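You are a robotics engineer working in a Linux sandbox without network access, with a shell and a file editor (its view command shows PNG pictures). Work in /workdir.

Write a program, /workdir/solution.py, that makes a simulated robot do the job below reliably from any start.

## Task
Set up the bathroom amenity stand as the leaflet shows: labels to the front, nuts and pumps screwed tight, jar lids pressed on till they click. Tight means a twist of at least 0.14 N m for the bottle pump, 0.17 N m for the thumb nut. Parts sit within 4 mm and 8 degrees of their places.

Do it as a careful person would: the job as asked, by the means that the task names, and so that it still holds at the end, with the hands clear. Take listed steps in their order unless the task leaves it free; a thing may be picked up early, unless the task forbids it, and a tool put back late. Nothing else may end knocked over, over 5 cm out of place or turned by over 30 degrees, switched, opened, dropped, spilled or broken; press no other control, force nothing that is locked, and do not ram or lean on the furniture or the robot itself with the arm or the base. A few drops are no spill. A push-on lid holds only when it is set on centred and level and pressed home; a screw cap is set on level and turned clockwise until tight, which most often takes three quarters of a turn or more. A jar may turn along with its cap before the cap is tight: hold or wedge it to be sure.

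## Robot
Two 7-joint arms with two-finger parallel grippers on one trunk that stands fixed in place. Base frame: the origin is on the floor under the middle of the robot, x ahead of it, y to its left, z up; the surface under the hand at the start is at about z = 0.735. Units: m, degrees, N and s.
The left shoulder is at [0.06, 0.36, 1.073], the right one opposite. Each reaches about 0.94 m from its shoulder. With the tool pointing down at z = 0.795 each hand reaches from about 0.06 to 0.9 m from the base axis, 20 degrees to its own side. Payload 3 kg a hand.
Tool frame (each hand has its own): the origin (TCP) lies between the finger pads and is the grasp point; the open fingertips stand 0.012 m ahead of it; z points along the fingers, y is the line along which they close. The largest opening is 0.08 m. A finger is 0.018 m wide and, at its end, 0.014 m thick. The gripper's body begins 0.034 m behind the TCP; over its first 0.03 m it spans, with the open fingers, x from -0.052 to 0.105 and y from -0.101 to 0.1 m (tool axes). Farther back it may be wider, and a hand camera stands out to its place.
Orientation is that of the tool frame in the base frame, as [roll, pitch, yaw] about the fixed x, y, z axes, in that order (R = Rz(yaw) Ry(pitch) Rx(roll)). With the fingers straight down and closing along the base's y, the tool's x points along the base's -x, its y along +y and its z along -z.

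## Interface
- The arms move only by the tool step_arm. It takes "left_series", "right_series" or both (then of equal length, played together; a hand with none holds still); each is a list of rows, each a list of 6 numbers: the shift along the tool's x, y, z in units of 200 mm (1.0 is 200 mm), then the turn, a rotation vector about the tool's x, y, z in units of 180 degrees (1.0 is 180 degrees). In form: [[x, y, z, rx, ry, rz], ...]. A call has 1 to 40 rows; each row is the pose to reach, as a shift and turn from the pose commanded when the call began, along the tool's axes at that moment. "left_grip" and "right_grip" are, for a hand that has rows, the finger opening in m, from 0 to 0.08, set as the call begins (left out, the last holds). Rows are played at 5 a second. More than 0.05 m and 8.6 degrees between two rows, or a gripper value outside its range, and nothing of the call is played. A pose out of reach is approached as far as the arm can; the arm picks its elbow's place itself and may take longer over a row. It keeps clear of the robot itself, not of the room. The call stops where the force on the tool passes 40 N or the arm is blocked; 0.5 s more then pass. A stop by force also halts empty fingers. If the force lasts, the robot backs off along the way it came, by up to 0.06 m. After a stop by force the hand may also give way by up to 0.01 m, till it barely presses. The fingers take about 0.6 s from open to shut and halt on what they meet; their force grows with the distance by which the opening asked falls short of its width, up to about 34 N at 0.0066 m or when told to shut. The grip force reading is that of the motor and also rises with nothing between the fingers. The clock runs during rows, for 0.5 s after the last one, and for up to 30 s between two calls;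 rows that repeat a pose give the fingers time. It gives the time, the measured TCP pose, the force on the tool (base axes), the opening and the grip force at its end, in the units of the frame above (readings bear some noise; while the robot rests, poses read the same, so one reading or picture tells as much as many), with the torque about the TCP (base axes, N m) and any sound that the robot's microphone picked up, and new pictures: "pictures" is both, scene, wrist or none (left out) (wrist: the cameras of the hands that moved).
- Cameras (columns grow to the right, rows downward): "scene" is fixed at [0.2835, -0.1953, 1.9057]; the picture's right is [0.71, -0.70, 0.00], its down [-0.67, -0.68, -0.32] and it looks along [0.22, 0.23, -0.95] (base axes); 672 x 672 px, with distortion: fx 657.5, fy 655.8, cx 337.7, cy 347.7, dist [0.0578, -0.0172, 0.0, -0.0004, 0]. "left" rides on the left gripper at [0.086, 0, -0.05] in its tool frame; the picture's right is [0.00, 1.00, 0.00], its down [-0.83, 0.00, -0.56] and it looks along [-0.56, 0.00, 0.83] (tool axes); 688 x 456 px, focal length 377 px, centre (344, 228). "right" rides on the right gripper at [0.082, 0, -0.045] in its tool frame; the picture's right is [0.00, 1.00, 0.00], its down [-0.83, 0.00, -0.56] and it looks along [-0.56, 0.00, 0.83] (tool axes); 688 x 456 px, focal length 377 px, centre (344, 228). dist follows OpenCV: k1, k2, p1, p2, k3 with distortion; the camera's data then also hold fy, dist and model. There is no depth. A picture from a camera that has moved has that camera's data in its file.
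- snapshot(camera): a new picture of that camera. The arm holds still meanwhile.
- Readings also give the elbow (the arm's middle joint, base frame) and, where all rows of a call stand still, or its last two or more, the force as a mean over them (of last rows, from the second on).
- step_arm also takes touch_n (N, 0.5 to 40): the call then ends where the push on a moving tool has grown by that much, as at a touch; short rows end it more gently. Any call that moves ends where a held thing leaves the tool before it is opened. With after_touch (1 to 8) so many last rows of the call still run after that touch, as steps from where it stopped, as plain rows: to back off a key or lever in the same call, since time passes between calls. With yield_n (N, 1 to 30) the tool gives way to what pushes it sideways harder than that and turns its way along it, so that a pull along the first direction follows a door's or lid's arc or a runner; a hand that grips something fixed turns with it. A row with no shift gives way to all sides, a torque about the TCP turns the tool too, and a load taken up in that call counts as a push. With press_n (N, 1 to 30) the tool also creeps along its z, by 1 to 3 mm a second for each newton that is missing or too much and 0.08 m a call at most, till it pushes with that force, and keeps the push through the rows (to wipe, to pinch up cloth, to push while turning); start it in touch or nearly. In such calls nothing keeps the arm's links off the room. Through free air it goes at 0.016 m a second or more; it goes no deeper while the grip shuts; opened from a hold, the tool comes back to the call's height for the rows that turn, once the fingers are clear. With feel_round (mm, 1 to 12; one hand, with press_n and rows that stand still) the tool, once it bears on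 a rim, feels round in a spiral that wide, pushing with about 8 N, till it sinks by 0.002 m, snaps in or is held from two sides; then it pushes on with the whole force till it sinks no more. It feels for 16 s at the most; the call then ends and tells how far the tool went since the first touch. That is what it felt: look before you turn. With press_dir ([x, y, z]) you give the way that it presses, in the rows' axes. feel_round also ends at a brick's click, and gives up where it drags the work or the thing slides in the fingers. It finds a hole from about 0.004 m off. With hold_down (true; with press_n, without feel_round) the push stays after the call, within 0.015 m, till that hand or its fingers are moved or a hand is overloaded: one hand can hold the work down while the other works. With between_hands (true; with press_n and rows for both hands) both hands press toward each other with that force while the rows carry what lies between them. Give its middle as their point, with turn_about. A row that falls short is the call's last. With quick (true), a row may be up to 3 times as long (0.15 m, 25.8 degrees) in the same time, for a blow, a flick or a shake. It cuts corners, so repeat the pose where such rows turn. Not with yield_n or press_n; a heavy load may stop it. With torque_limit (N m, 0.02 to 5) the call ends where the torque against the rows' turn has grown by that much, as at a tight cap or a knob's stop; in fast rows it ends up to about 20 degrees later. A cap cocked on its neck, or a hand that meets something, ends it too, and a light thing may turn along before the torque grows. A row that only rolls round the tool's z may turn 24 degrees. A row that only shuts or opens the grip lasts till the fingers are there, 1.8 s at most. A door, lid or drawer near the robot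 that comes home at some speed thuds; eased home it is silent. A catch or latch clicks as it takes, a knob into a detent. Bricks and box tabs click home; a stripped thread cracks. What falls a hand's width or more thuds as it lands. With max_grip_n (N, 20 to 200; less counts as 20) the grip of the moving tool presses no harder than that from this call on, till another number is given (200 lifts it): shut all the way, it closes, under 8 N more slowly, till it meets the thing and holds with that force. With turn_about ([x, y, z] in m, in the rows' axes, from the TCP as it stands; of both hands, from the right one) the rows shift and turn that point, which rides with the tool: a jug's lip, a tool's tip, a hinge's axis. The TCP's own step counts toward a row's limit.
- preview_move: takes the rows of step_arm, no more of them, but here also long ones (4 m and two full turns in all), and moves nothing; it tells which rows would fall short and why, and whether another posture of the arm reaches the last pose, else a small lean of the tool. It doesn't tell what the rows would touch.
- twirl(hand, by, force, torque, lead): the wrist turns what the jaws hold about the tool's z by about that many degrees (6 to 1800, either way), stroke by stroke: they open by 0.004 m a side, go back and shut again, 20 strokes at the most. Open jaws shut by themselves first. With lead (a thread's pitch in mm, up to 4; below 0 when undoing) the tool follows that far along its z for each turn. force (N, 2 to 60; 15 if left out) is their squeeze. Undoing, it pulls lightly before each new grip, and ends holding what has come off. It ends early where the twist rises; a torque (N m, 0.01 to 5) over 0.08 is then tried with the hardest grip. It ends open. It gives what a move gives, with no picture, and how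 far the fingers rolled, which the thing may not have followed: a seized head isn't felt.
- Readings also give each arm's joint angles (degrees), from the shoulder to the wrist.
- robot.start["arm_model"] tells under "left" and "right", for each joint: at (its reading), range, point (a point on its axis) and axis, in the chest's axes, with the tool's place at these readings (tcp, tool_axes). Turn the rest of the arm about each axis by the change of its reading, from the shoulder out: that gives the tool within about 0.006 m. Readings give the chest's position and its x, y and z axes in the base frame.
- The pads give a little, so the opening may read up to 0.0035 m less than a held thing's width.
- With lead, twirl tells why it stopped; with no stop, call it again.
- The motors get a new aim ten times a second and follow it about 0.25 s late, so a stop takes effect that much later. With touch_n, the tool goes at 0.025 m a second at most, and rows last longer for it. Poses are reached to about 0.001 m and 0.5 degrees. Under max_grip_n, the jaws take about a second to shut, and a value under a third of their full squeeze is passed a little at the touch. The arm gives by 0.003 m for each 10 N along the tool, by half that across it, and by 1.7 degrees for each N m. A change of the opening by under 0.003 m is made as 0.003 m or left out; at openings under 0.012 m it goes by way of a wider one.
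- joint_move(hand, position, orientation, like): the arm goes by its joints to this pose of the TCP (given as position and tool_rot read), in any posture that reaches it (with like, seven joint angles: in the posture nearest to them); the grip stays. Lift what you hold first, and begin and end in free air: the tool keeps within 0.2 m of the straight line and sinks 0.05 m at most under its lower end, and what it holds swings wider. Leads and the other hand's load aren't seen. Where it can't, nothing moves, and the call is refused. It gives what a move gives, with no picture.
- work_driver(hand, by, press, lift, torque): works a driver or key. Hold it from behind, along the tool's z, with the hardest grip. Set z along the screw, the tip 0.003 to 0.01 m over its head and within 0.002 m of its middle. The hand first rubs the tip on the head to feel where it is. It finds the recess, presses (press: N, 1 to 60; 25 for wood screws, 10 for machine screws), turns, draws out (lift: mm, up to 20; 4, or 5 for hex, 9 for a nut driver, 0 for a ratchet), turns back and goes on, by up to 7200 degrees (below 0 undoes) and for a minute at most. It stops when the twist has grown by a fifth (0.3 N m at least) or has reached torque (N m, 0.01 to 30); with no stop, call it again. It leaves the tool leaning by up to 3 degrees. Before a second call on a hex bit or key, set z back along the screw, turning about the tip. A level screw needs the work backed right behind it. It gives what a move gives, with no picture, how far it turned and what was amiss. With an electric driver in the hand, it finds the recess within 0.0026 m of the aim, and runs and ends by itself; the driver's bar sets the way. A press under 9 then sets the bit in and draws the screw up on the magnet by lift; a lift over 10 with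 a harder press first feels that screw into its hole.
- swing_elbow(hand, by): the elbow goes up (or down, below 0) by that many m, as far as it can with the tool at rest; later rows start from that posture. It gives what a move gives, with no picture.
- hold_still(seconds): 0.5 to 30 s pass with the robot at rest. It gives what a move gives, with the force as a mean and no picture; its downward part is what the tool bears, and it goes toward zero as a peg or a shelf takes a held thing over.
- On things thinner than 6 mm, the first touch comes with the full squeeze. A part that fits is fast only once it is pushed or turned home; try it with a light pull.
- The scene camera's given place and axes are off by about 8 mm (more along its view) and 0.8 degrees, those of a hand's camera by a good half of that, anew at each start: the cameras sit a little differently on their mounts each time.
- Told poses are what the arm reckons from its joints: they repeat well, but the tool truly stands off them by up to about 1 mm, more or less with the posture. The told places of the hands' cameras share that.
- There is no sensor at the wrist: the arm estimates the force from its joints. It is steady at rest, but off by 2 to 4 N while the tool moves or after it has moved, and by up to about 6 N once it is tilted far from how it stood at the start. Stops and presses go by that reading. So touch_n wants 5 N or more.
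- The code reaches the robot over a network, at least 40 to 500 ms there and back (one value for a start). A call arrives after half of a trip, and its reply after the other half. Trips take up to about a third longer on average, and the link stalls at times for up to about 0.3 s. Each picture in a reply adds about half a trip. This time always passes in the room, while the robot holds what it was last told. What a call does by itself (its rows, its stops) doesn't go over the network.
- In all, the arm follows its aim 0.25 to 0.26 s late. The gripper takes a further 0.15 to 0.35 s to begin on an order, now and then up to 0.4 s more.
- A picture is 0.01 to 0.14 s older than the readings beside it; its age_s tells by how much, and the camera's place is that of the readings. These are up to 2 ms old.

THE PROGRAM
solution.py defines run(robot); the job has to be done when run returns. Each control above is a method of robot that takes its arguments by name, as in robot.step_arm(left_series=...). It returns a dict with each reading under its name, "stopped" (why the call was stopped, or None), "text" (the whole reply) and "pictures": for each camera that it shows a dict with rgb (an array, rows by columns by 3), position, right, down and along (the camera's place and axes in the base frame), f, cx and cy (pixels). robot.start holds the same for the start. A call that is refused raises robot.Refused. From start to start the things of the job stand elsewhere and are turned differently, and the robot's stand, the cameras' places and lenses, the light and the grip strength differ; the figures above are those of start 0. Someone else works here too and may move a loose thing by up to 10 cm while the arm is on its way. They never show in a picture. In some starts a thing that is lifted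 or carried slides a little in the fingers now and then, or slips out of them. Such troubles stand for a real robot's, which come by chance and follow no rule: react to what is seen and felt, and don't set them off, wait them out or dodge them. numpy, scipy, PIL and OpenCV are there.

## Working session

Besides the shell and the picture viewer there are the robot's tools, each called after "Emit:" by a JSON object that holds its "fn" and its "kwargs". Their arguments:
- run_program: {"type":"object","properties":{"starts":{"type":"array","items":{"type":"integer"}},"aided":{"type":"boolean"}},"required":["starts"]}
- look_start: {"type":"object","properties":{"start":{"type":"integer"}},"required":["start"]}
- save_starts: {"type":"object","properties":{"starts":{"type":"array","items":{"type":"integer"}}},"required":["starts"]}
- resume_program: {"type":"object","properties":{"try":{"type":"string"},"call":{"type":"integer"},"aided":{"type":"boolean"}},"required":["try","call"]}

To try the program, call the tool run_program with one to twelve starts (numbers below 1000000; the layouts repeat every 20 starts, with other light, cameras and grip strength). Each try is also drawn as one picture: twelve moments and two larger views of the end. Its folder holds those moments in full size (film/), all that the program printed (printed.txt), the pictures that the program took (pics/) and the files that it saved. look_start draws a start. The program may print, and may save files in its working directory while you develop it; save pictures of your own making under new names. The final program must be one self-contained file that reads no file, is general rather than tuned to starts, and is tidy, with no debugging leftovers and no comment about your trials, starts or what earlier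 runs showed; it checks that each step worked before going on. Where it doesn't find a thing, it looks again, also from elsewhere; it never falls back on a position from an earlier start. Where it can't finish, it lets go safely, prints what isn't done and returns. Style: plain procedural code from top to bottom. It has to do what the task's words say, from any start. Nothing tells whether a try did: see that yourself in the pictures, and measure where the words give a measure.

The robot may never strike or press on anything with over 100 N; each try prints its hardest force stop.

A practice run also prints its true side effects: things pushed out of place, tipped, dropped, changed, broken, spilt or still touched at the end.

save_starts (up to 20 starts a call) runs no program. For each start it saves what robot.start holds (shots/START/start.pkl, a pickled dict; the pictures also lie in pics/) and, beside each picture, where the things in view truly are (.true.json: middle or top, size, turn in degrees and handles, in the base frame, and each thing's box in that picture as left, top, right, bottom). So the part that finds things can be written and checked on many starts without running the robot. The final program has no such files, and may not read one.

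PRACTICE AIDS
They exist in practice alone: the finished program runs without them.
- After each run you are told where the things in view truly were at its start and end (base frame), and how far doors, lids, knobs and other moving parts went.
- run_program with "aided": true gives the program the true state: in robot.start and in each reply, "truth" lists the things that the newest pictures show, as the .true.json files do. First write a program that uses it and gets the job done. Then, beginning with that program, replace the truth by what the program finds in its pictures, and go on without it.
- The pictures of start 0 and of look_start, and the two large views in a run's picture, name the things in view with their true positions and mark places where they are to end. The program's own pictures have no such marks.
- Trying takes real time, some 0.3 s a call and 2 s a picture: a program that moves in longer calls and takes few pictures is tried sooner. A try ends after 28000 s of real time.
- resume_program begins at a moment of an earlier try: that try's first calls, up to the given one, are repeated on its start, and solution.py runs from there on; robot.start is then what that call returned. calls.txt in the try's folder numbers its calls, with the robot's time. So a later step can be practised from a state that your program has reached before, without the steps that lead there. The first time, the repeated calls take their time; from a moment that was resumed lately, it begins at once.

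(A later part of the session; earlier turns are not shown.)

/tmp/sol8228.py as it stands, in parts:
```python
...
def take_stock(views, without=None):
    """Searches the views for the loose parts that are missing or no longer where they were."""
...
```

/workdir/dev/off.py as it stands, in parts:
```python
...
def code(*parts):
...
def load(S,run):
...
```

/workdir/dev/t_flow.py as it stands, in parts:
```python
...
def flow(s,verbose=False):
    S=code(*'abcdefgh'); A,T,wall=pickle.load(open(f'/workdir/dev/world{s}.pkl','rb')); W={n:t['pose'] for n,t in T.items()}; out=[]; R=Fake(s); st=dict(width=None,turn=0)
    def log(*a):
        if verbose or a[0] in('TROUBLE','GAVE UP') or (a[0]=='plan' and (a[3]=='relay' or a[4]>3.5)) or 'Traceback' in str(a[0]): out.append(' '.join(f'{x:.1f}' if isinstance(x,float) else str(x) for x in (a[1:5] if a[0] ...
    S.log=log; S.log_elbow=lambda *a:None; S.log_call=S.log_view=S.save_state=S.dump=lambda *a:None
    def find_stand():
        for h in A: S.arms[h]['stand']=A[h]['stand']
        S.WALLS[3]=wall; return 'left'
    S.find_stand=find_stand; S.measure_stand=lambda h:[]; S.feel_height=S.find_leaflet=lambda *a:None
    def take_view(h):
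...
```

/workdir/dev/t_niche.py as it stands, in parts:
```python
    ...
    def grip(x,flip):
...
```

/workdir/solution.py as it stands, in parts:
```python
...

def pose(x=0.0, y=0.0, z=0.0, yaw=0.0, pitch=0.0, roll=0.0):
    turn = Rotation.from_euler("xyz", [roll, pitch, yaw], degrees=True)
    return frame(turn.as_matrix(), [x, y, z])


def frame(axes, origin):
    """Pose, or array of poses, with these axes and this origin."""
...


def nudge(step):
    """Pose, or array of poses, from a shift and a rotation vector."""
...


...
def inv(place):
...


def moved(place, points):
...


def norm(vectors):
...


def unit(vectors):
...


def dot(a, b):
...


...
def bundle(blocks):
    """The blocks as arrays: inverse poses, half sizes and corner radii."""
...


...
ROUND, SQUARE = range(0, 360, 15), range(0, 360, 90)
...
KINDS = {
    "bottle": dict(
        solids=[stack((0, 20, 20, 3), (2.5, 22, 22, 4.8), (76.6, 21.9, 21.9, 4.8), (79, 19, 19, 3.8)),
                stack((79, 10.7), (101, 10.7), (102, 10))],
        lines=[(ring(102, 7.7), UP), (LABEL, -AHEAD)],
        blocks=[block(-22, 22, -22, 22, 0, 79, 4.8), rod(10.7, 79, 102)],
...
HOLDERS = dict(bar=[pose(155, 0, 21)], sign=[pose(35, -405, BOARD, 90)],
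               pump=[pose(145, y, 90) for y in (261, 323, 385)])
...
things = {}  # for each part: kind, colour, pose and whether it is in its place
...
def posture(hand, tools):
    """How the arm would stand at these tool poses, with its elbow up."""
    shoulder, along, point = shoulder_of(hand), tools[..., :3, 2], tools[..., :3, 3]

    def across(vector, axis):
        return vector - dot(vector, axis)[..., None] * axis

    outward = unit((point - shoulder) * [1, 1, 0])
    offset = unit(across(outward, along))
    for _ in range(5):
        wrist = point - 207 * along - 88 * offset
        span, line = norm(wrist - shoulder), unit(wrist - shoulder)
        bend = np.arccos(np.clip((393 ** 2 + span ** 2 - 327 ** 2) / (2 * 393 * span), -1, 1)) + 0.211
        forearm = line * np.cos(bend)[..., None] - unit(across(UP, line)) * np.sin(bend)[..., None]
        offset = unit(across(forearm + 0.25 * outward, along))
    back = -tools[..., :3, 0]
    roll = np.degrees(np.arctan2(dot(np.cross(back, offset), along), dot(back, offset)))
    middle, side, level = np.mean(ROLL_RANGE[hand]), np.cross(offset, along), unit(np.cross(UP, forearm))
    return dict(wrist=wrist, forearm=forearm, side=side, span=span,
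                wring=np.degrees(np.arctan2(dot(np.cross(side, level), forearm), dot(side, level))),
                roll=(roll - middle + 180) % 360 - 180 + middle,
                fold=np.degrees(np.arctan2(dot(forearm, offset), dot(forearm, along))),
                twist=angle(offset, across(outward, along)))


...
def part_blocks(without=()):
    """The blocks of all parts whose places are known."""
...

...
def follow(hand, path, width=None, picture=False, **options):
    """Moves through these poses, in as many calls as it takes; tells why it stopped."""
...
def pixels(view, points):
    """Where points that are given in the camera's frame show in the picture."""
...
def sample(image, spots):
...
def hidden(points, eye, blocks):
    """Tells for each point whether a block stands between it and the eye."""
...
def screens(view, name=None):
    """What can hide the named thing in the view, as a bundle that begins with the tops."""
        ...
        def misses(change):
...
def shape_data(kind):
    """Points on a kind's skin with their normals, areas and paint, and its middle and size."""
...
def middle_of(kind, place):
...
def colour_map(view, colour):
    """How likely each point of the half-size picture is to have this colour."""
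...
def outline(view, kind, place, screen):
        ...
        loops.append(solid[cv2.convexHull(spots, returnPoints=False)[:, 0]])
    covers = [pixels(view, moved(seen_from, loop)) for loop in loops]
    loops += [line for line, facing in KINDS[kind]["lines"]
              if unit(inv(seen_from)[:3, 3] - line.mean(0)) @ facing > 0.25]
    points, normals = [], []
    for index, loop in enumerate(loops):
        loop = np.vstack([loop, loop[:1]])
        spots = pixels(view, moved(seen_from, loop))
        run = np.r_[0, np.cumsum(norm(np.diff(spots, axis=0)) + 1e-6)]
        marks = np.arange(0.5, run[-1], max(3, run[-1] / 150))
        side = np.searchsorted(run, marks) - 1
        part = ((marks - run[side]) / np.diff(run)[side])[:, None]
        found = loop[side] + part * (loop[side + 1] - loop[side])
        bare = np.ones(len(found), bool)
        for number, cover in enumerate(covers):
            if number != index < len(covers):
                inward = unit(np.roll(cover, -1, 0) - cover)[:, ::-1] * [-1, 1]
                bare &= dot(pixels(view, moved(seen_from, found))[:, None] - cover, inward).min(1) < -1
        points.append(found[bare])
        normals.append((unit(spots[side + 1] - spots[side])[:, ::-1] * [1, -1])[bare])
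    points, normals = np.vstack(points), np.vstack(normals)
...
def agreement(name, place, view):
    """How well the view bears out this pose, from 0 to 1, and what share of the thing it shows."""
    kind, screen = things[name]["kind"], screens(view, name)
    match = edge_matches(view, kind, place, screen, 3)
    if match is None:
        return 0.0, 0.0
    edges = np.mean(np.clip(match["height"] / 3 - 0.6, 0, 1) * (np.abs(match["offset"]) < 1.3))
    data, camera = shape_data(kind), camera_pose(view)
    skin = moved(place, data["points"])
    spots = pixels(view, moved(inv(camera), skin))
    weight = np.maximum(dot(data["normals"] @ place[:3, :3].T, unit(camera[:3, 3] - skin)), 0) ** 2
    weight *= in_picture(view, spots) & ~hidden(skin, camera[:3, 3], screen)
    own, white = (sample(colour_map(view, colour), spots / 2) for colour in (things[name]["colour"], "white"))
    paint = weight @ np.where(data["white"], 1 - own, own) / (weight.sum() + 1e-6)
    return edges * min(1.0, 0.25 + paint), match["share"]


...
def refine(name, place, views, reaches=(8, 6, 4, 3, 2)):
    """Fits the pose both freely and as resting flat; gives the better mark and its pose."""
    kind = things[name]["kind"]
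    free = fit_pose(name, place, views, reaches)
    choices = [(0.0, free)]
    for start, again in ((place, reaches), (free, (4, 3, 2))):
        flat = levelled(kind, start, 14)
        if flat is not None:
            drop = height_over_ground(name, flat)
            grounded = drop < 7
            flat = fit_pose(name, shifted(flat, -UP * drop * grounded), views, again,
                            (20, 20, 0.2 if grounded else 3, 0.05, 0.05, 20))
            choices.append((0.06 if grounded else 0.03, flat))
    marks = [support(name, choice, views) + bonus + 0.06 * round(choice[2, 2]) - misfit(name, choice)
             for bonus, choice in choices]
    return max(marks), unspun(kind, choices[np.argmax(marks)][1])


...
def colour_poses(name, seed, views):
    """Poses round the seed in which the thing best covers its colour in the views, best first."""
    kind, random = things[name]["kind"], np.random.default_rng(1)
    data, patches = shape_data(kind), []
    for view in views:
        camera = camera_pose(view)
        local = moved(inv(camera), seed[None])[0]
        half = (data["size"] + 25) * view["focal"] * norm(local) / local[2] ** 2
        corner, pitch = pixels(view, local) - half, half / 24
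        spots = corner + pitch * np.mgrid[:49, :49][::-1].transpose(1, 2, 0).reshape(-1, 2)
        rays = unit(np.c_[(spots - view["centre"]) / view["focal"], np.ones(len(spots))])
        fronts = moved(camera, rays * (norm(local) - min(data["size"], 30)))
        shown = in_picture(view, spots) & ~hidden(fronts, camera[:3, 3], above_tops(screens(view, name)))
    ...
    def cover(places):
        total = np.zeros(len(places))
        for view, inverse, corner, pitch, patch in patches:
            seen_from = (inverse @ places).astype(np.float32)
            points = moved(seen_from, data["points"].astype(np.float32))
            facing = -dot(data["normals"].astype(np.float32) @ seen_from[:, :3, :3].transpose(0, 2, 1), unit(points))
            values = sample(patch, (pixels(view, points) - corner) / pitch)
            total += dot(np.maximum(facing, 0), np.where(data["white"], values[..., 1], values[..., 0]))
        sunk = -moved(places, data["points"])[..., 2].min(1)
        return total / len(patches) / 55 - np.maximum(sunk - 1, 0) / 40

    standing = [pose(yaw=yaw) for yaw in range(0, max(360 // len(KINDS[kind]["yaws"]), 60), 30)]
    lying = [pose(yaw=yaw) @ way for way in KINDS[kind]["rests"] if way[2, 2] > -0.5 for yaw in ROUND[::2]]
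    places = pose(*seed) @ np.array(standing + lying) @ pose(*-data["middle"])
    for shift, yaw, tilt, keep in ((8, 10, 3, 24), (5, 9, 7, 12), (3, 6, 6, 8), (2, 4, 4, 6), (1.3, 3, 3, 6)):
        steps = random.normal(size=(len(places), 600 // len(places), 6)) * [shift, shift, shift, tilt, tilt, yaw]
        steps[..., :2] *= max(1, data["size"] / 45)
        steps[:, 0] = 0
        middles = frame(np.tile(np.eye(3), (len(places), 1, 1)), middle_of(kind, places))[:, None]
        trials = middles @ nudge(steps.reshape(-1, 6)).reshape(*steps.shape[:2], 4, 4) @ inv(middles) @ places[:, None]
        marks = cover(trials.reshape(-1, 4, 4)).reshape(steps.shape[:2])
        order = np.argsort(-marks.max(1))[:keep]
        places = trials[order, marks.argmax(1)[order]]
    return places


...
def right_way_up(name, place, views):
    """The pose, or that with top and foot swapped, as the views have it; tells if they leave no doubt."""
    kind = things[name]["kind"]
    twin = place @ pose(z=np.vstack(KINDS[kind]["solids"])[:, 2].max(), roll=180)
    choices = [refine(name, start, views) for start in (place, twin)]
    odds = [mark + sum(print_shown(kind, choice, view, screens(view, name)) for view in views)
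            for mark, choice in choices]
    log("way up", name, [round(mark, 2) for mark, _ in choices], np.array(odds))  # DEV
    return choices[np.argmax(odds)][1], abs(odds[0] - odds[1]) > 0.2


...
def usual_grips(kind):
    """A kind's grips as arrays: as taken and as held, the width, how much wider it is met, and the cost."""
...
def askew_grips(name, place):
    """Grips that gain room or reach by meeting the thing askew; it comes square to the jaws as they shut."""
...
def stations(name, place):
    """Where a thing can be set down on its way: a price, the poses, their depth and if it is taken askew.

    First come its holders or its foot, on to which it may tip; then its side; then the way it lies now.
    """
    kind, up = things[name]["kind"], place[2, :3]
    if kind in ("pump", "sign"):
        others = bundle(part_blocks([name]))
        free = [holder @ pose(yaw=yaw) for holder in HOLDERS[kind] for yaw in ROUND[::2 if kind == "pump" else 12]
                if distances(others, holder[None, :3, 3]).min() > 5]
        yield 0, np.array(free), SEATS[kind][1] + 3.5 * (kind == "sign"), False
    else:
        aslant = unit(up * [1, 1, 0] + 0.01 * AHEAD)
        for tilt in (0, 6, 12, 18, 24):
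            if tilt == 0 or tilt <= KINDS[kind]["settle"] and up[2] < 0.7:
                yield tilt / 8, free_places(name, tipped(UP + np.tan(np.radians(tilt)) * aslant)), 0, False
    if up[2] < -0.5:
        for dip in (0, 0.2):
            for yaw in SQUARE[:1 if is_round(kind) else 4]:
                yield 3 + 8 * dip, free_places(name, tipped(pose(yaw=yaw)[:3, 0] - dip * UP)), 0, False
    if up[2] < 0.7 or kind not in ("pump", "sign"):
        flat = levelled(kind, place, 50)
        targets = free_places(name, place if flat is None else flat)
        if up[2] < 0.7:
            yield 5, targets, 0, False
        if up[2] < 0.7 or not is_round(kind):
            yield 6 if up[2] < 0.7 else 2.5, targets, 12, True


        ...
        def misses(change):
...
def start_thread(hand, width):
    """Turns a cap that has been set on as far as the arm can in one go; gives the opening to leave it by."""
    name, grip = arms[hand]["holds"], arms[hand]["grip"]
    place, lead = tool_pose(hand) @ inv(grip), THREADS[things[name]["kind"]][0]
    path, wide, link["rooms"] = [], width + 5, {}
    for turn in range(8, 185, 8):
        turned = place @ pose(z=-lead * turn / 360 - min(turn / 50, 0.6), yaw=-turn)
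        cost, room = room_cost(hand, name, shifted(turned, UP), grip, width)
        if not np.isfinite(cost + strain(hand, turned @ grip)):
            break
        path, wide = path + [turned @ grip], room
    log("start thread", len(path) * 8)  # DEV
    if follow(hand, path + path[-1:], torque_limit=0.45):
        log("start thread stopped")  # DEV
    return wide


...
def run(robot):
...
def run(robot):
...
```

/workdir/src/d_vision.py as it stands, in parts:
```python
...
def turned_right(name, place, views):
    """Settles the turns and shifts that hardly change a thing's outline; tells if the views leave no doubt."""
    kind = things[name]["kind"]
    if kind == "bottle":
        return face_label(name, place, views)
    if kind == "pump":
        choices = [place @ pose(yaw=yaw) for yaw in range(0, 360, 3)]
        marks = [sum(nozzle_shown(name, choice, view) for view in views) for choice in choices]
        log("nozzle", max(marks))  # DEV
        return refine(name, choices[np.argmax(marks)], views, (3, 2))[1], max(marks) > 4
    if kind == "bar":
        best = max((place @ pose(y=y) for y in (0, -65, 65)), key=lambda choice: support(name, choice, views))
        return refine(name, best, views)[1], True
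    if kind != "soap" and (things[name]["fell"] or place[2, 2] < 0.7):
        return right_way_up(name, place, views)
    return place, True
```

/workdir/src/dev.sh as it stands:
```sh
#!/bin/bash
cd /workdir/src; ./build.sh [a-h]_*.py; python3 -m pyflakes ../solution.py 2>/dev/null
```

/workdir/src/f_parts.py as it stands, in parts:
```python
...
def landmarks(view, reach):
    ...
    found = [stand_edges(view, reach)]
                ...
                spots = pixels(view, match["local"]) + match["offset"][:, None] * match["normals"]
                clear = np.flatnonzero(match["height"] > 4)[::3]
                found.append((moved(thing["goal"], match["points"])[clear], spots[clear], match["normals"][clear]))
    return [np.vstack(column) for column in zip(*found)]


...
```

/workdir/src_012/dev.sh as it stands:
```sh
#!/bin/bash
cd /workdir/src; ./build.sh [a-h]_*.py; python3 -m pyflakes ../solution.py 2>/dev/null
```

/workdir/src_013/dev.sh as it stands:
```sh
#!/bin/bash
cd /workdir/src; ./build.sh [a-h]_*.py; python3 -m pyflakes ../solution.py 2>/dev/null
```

```bash
cd /workdir/dev; cat > /tmp/e4.py <<'EOF'
import sys; sys.path.insert(0,'/workdir/dev'); from ed import *
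sub('d','max(marks) > 4','max(marks) > 8')
sub('d','''        run = np.r_[0, np.cumsum(norm(np.diff(spots, axis=0)) + 1e-6)]
        marks = np.arange(0.5, run[-1], max(3, run[-1] / 150))
        side = np.searchsorted(run, marks) - 1
        part = ((marks - run[side]) / np.diff(run)[side])[:, None]
''','''        length = np.r_[0, np.cumsum(norm(np.diff(spots, axis=0)) + 1e-6)]
        marks = np.arange(0.5, length[-1], max(3, length[-1] / 150))
        side = np.searchsorted(length, marks) - 1
        part = ((marks - length[side]) / np.diff(length)[side])[:, None]
''')
sub('d','''        own, white = (sample(colour_map(view, colour), spots / 2) for colour in (things[name]["colour"], "white"))
        patch = np.c_[own - 0.3, 0.7 * white - 0.7 * own] * shown[:, None]
        patches.append((view, inv(camera), corner, pitch, patch.reshape(49, 49, 2).astype(np.float32)))
''','''        own, white = (sample(colour_map(view, paint), spots / 2) for paint in (colour, "white"))
        cutout = np.c_[own - 0.3, 0.7 * white - 0.7 * own] * shown[:, None]
        cutouts.append((view, inv(camera), corner, pitch, cutout.reshape(49, 49, 2).astype(np.float32)))
''')
sub('d','''    kind, random = things[name]["kind"], np.random.default_rng(1)
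    data, patches = shape_data(kind), []
''','''    kind, colour, random = things[name]["kind"], things[name]["colour"], np.random.default_rng(1)
    data, cutouts = shape_data(kind), []
    skin, normals = data["points"].astype(np.float32), data["normals"].astype(np.float32)
''')
sub('d','''        for view, inverse, corner, pitch, patch in patches:
            seen_from = (inverse @ places).astype(np.float32)
            points = moved(seen_from, data["points"].astype(np.float32))
            facing = -dot(data["normals"].astype(np.float32) @ seen_from[:, :3, :3].transpose(0, 2, 1), unit(points))
            values = sample(patch, (pixels(view, points) - corner) / pitch)
''','''        for view, inverse, corner, pitch, cutout in cutouts:
            seen_from = (inverse @ places).astype(np.float32)
            points = moved(seen_from, skin)
            facing = -dot(normals @ seen_from[:, :3, :3].transpose(0, 2, 1), unit(points))
            values = sample(cutout, (pixels(view, points) - corner) / pitch)
''')
sub('d','total / len(patches) / 55','total / len(cutouts) / 55')
sub('d','''    for shift, yaw, tilt, keep in ((8, 10, 3, 24), (5, 9, 7, 12), (3, 6, 6, 8), (2, 4, 4, 6), (1.3, 3, 3, 6)):
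        steps = random.normal(size=(len(places), 600 // len(places), 6)) * [shift, shift, shift, tilt, tilt, yaw]
        steps[..., :2] *= max(1, data["size"] / 45)
        steps[:, 0] = 0
        middles = frame(np.tile(np.eye(3), (len(places), 1, 1)), middle_of(kind, places))[:, None]
        trials = middles @ nudge(steps.reshape(-1, 6)).reshape(*steps.shape[:2], 4, 4) @ inv(middles) @ places[:, None]
''','''    for shift, yaw, tilt, keep in ((8, 10, 3, 24), (5, 9, 7, 12), (3, 6, 6, 8), (2, 4, 4, 6), (1.3, 3, 3, 6)):
        steps = random.normal(size=(len(places), 600 // len(places), 6))
        steps *= [shift, shift, shift, tilt, tilt, yaw]
        steps[..., :2] *= max(1, data["size"] / 45)
        steps[:, 0] = 0
        middles = frame(np.tile(np.eye(3), (len(places), 1, 1)), middle_of(kind, places))[:, None]
        changes = nudge(steps.reshape(-1, 6)).reshape(*steps.shape[:2], 4, 4)
        trials = middles @ changes @ inv(middles) @ places[:, None]
''')
sub('b','''    roll = np.degrees(np.arctan2(dot(np.cross(back, offset), along), dot(back, offset)))''','''    spin = np.degrees(np.arctan2(dot(np.cross(back, offset), along), dot(back, offset)))''')
sub('b','roll=(roll - middle + 180)','roll=(spin - middle + 180)')
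sub('a','''def pose(x=0.0, y=0.0, z=0.0, yaw=0.0, pitch=0.0, roll=0.0):
    turn = Rotation.from_euler("xyz", [roll, pitch, yaw], degrees=True)''','''def pose(x=0.0, y=0.0, z=0.0, yaw=0.0, pitch=0.0, bank=0.0):
    turn = Rotation.from_euler("xyz", [bank, pitch, yaw], degrees=True)''')
sub('d','roll=180','bank=180')
EOF
python /tmp/e4.py; grep -n "roll=" ../src/*.py t_flow.py fake.py; cd ../src; cat build.sh; ./build.sh final; cd ..; awk 'length>112{print FILENAME":"FNR": "length}' solution.py | wc -l; awk 'length>112{print FNR": "$0}' solution.py; wc solution.py; python -m pyflakes solution.py 2>&1 | head
```

```text
../src/b_arm.py:45:                roll=(spin - middle + 180) % 360 - 180 + middle,
#!/bin/bash
# usage: build.sh part...   (dev build)   |  build.sh final
cd /workdir/src
if [ "$1" = final ]; then cat [a-h]_*.py | grep -v '# DEV$' > ../solution.py
else cat "$@" z_dev.py > ../solution.py; fi
python3 -m py_compile ../solution.py && wc -l ../solution.py
9
1174:         return (shown & ~hidden(probes, camera[:3, 3], screens(view, name))).mean() * 300 / (norm(local[0]) + 100)
1373:         + norm(pivots[:, :3, 3] - middle) * np.abs(turn) / 400 + np.maximum(min(12, height + 1) - bite, 0) ** 2 / 6
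1414:     taken, held, widths, spreads, prices = askew_grips(name, place) if askew else usual_grips(things[name]["kind"])
1480:         free = [holder @ pose(yaw=yaw) for holder in HOLDERS[kind] for yaw in ROUND[::2 if kind == "pump" else 12]
1582:         twins = sorted((thing for thing in things.values() if thing["kind"] == kind and thing["pose"] is not None),
1584:         for thing, place in zip(twins, sorted((thing["pose"] for thing in twins), key=lambda place: place[1, 3])):
1624:                 found.append((moved(thing["goal"], match["points"])[clear], spots[clear], match["normals"][clear]))
1644:             change = least_squares(lambda step: np.r_[weight * misses(step), step / sigma], change, method="lm").x
1872:     holds = np.array([grip for grip, _, _ in KINDS[kind]["grips"] if norm((grip - usual)[:3, 2:].ravel()) < 0.01])
  2062  12956 101149 solution.py
python3.13: No module named pyflakesSorry: IndentationError: expected an indented block after 'if' statement on line 1801 (solution.py, line 1802)
```

```bash
cd /workdir/dev; cat > /tmp/e5.py <<'EOF'
import sys; sys.path.insert(0,'/workdir/dev'); from ed import *
sub('g','''    if follow(hand, path + path[-1:], torque_limit=0.45):
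        log("start thread stopped")  # DEV
''','''    follow(hand, path + path[-1:], torque_limit=0.45)
''')
sub('d','''        return (shown & ~hidden(probes, camera[:3, 3], screens(view, name))).mean() * 300 / (norm(local[0]) + 100)
''','''        shown &= ~hidden(probes, camera[:3, 3], screens(view, name))
        return shown.mean() * 300 / (norm(local[0]) + 100)
''')
sub('e','''        + norm(pivots[:, :3, 3] - middle) * np.abs(turn) / 400 + np.maximum(min(12, height + 1) - bite, 0) ** 2 / 6
''','''        + norm(pivots[:, :3, 3] - middle) * np.abs(turn) / 400 \\
        + np.maximum(min(12, height + 1) - bite, 0) ** 2 / 6
''')
sub('e','''    taken, held, widths, spreads, prices = askew_grips(name, place) if askew else usual_grips(things[name]["kind"])
''','''    kind = things[name]["kind"]
    taken, held, widths, spreads, prices = askew_grips(name, place) if askew else usual_grips(kind)
''')
sub('e','''        others = bundle(part_blocks([name]))
        free = [holder @ pose(yaw=yaw) for holder in HOLDERS[kind] for yaw in ROUND[::2 if kind == "pump" else 12]
''','''        others, yaws = bundle(part_blocks([name])), ROUND[::2] if kind == "pump" else (0, 180)
        free = [holder @ pose(yaw=yaw) for holder in HOLDERS[kind] for yaw in yaws
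''')
sub('f','''        twins = sorted((thing for thing in things.values() if thing["kind"] == kind and thing["pose"] is not None),
                       key=lambda thing: thing["goal"][1, 3])
        for thing, place in zip(twins, sorted((thing["pose"] for thing in twins), key=lambda place: place[1, 3])):
''','''        twins = [thing for thing in things.values() if thing["kind"] == kind and thing["pose"] is not None]
        places = sorted((thing["pose"] for thing in twins), key=lambda place: place[1, 3])
        for thing, place in zip(sorted(twins, key=lambda twin: twin["goal"][1, 3]), places):
''')
sub('f','''                clear = np.flatnonzero(match["height"] > 4)[::3]
                found.append((moved(thing["goal"], match["points"])[clear], spots[clear], match["normals"][clear]))
''','''                points, clear = moved(thing["goal"], match["points"]), np.flatnonzero(match["height"] > 4)[::3]
                found.append((points[clear], spots[clear], match["normals"][clear]))
''')
sub('f','''            change = least_squares(lambda step: np.r_[weight * misses(step), step / sigma], change, method="lm").x
''','''            change = least_squares(lambda step: np.r_[weight * misses(step), step / sigma], change,
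                                   method="lm").x
''')
sub('g','''    holds = np.array([grip for grip, _, _ in KINDS[kind]["grips"] if norm((grip - usual)[:3, 2:].ravel()) < 0.01])
''','''    holds = np.array([grip for grip, _, _ in KINDS[kind]["grips"] if np.allclose(grip[:, 2:], usual[:, 2:])])
''')
EOF
python /tmp/e5.py; cd ../src; ./build.sh final; cd ..; awk 'length>112{print FNR": "$0}' solution.py; cat dev/t_flow.py; grep -n "DEV" src/[a-h]*.py | grep -v "log(" 
```

```text
2066 ../solution.py
"""whole job on a kinematic stand-in with perfect vision"""
from off import *
import time,copy
from fake import Fake
def flow(s,verbose=False):
    S=code(*'abcdefgh'); A,T,wall=pickle.load(open(f'/workdir/dev/world{s}.pkl','rb')); W={n:t['pose'] for n,t in T.items()}; out=[]; R=Fake(s); st=dict(width=None,turn=0)
    def log(*a):
        if verbose or a[0] in('TROUBLE','GAVE UP') or (a[0]=='plan' and (a[3]=='relay' or a[4]>3.5)) or 'Traceback' in str(a[0]): out.append(' '.join(f'{x:.1f}' if isinstance(x,float) else str(x) for x in (a[1:5] if a[0]=='plan' else a)))
    S.log=log; S.log_elbow=lambda *a:None; S.log_call=S.log_view=S.save_state=S.dump=lambda *a:None
    def find_stand():
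        for h in A: S.arms[h]['stand']=A[h]['stand']
        S.WALLS[3]=wall; return 'left'
    S.find_stand=find_stand; S.measure_stand=lambda h:[]; S.feel_height=S.find_leaflet=lambda *a:None
    def take_view(h):
        t=S.told_pose(h); return dict(hand=h,tool=t,told=t@S.pose(*S.LENS),id=0)
    S.take_view=take_view
    def stock(v,w=None):
        for n,t in S.things.items():
            if t['pose'] is None: t['pose']=W[n]
    S.take_stock=stock; S.search=lambda n,v,near,h:(1.,h[0]); S.turned_right=lambda n,p,v:(p,True); S.follow_stand=lambda v:None; S.best_views=lambda v,*a:v; S.fit_pose=lambda n,p,*a:p; S.agreement=lambda *a:(1.,1.); S.stand_as_seen=lambda v:np.eye(4)
    g0=S.grasp
    def grasp(n,m,f=200): st.update(width=m['width'],turn=0); g0(n,m,f)
    r0=S.release
    def release(h,w):
        n=S.arms[h]['holds']; v=r0(h,w)
        if n=='soap' and S.things[n]['pose'][2,3]>26: S.things[n]['pose'][2,3]=25.1
        t=S.things[n]; q=S.levelled(t['kind'],t['pose'],30)
        if t['pose'][0,3]<-140 and q is not None: t['pose']=S.shifted(q,-S.lowest(t['kind'],q)*S.UP)
        return v
    S.release=release
    S.grasp=grasp; S.lower=lambda h,g,d,b:S.glide(h,g,6) or 0
    s0=R.step_arm
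    def step(**k):
        h='left' if 'left_series' in k else 'right'; r=s0(**k)
        if k.get(h+'_grip')==0: r[h+'_gripper_width']=(st['width'] or 0)/1000
        q=list(r[h+'_joint angles']); q[6]=float(S.posture(h,S.inv(S.arms[h]['stand'])@S.frame(S.Rotation.from_euler('xyz',r[h+'_tool_rot'],degrees=True).as_matrix(),1000*np.array(r[h+'_position'])))['roll'])*(1 if h=='left' else -1); r[h+'_joint angles']=q
        if 'press_n' in k: r['text']='heard: snap'
        if k.get('touch_n')==7: r['stopped']='touch'
        return r
    R.step_arm=step; t0=time.time(); S.print=lambda *a:out.append(' '.join(map(str,a))); S.run(R)
    print(s,A['left']['stand'][:2,3].round(),f'cpu {time.time()-t0:.0f} sim {R.t:.0f}:',('\n' if verbose else '; ').join(out if verbose else list(dict.fromkeys(out))[:14]),flush=True)
if __name__=='__main__':
    for s in sys.argv[1:]: flow(int(s.rstrip('v')),s.endswith('v'))
src/b_arm.py:140:    log_call(hand, steps, width, options)  # DEV
src/b_arm.py:180:        log_elbow(hand, joints, square)  # DEV
src/c_camera.py:13:    log_view(view, picture)  # DEV
src/f_parts.py:44:        if thing["pose"] is None or mark < 0.55 or norm(middle_of(thing["kind"], place) - middle) > 3:  # DEV
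```

```bash
cd /workdir/dev; export OMP_NUM_THREADS=1; cat > /tmp/m.py <<'EOF'
import sys; sys.path.insert(0,'/workdir/dev')
from off import *
import resource,time
S=code(*'abcdef'); L=[]; S.log=lambda *a:L.append(a); G={p[0]:p for p in S.PARTS}
V=load(S,'013_start122'); W=[V[i] for i in range(1,23)]
print('rss0',resource.getrusage(0).ru_maxrss//1024)
for v in W: v['rgb']
S.things.clear(); S.things.update({n:dict(kind=k,colour=c,goal=S.pose(*g),base=b,pose=None,done=False,fell=False) for n,k,c,g,b in S.PARTS})
print('rss1',resource.getrusage(0).ru_maxrss//1024); t=time.time(); S.take_stock(W); print('rss2',resource.getrusage(0).ru_maxrss//1024,time.time()-t,[round(l[2],2) for l in L if l[0]=='stock'])
EOF
(python /tmp/m.py; /usr/bin/env python - <<'EOF'
import sys,resource; sys.path.insert(0,'/workdir/dev')
import t_flow; t_flow.flow(8); print('rss',resource.getrusage(0).ru_maxrss//1024)
EOF
) > /tmp/o1.txt 2>&1 & python t_flow.py 6 13 > /tmp/o2.txt 2>&1; wait; cat /tmp/o1.txt /tmp/o2.txt; free -m
```

```text
rss0 162
rss1 249
rss2 321 57.24949359893799 [np.float64(0.91), np.float64(0.93), np.float64(0.82), np.float64(0.96), np.float64(0.86), np.float64(0.96), np.float64(0.94), np.float64(0.83), np.float64(1.06), np.float64(0.86), np.float64(0.91), np.float64(1.03), np.float64(1.0), np.float64(1.05), np.float64(1.07), np.float64(0.99), np.float64(0.9), np.float64(0.82)]
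8 [ 637. -120.] cpu 41 sim 1644: locking bar right relay 1.3; body lotion bottle left relay 12.4; body lotion bottle right final 8.3; right thumb nut left relay 1.4; The stand is set up.
rss 245
6 [ 635. -120.] cpu 36 sim 1748: locking bar right relay 1.1; shower gel bottle left relay 7.7; shower gel bottle right relay 7.2; right thumb nut left relay 1.0; soap dish left relay 1.6; The stand is set up.
13 [686.  29.] cpu 39 sim 1616: locking bar left relay 7.5; shampoo bottle left relay 7.0; shampoo bottle right final 5.7; The stand is set up.
               total        used        free      shared  buff/cache   available
Mem:            3984         347        2998          13         868        3637
Swap:              0           0           0
```

```bash
cd /workdir/src; ./dev.sh; cp -r /workdir/src /workdir/src_014
```

```text
2163 ../solution.py
```

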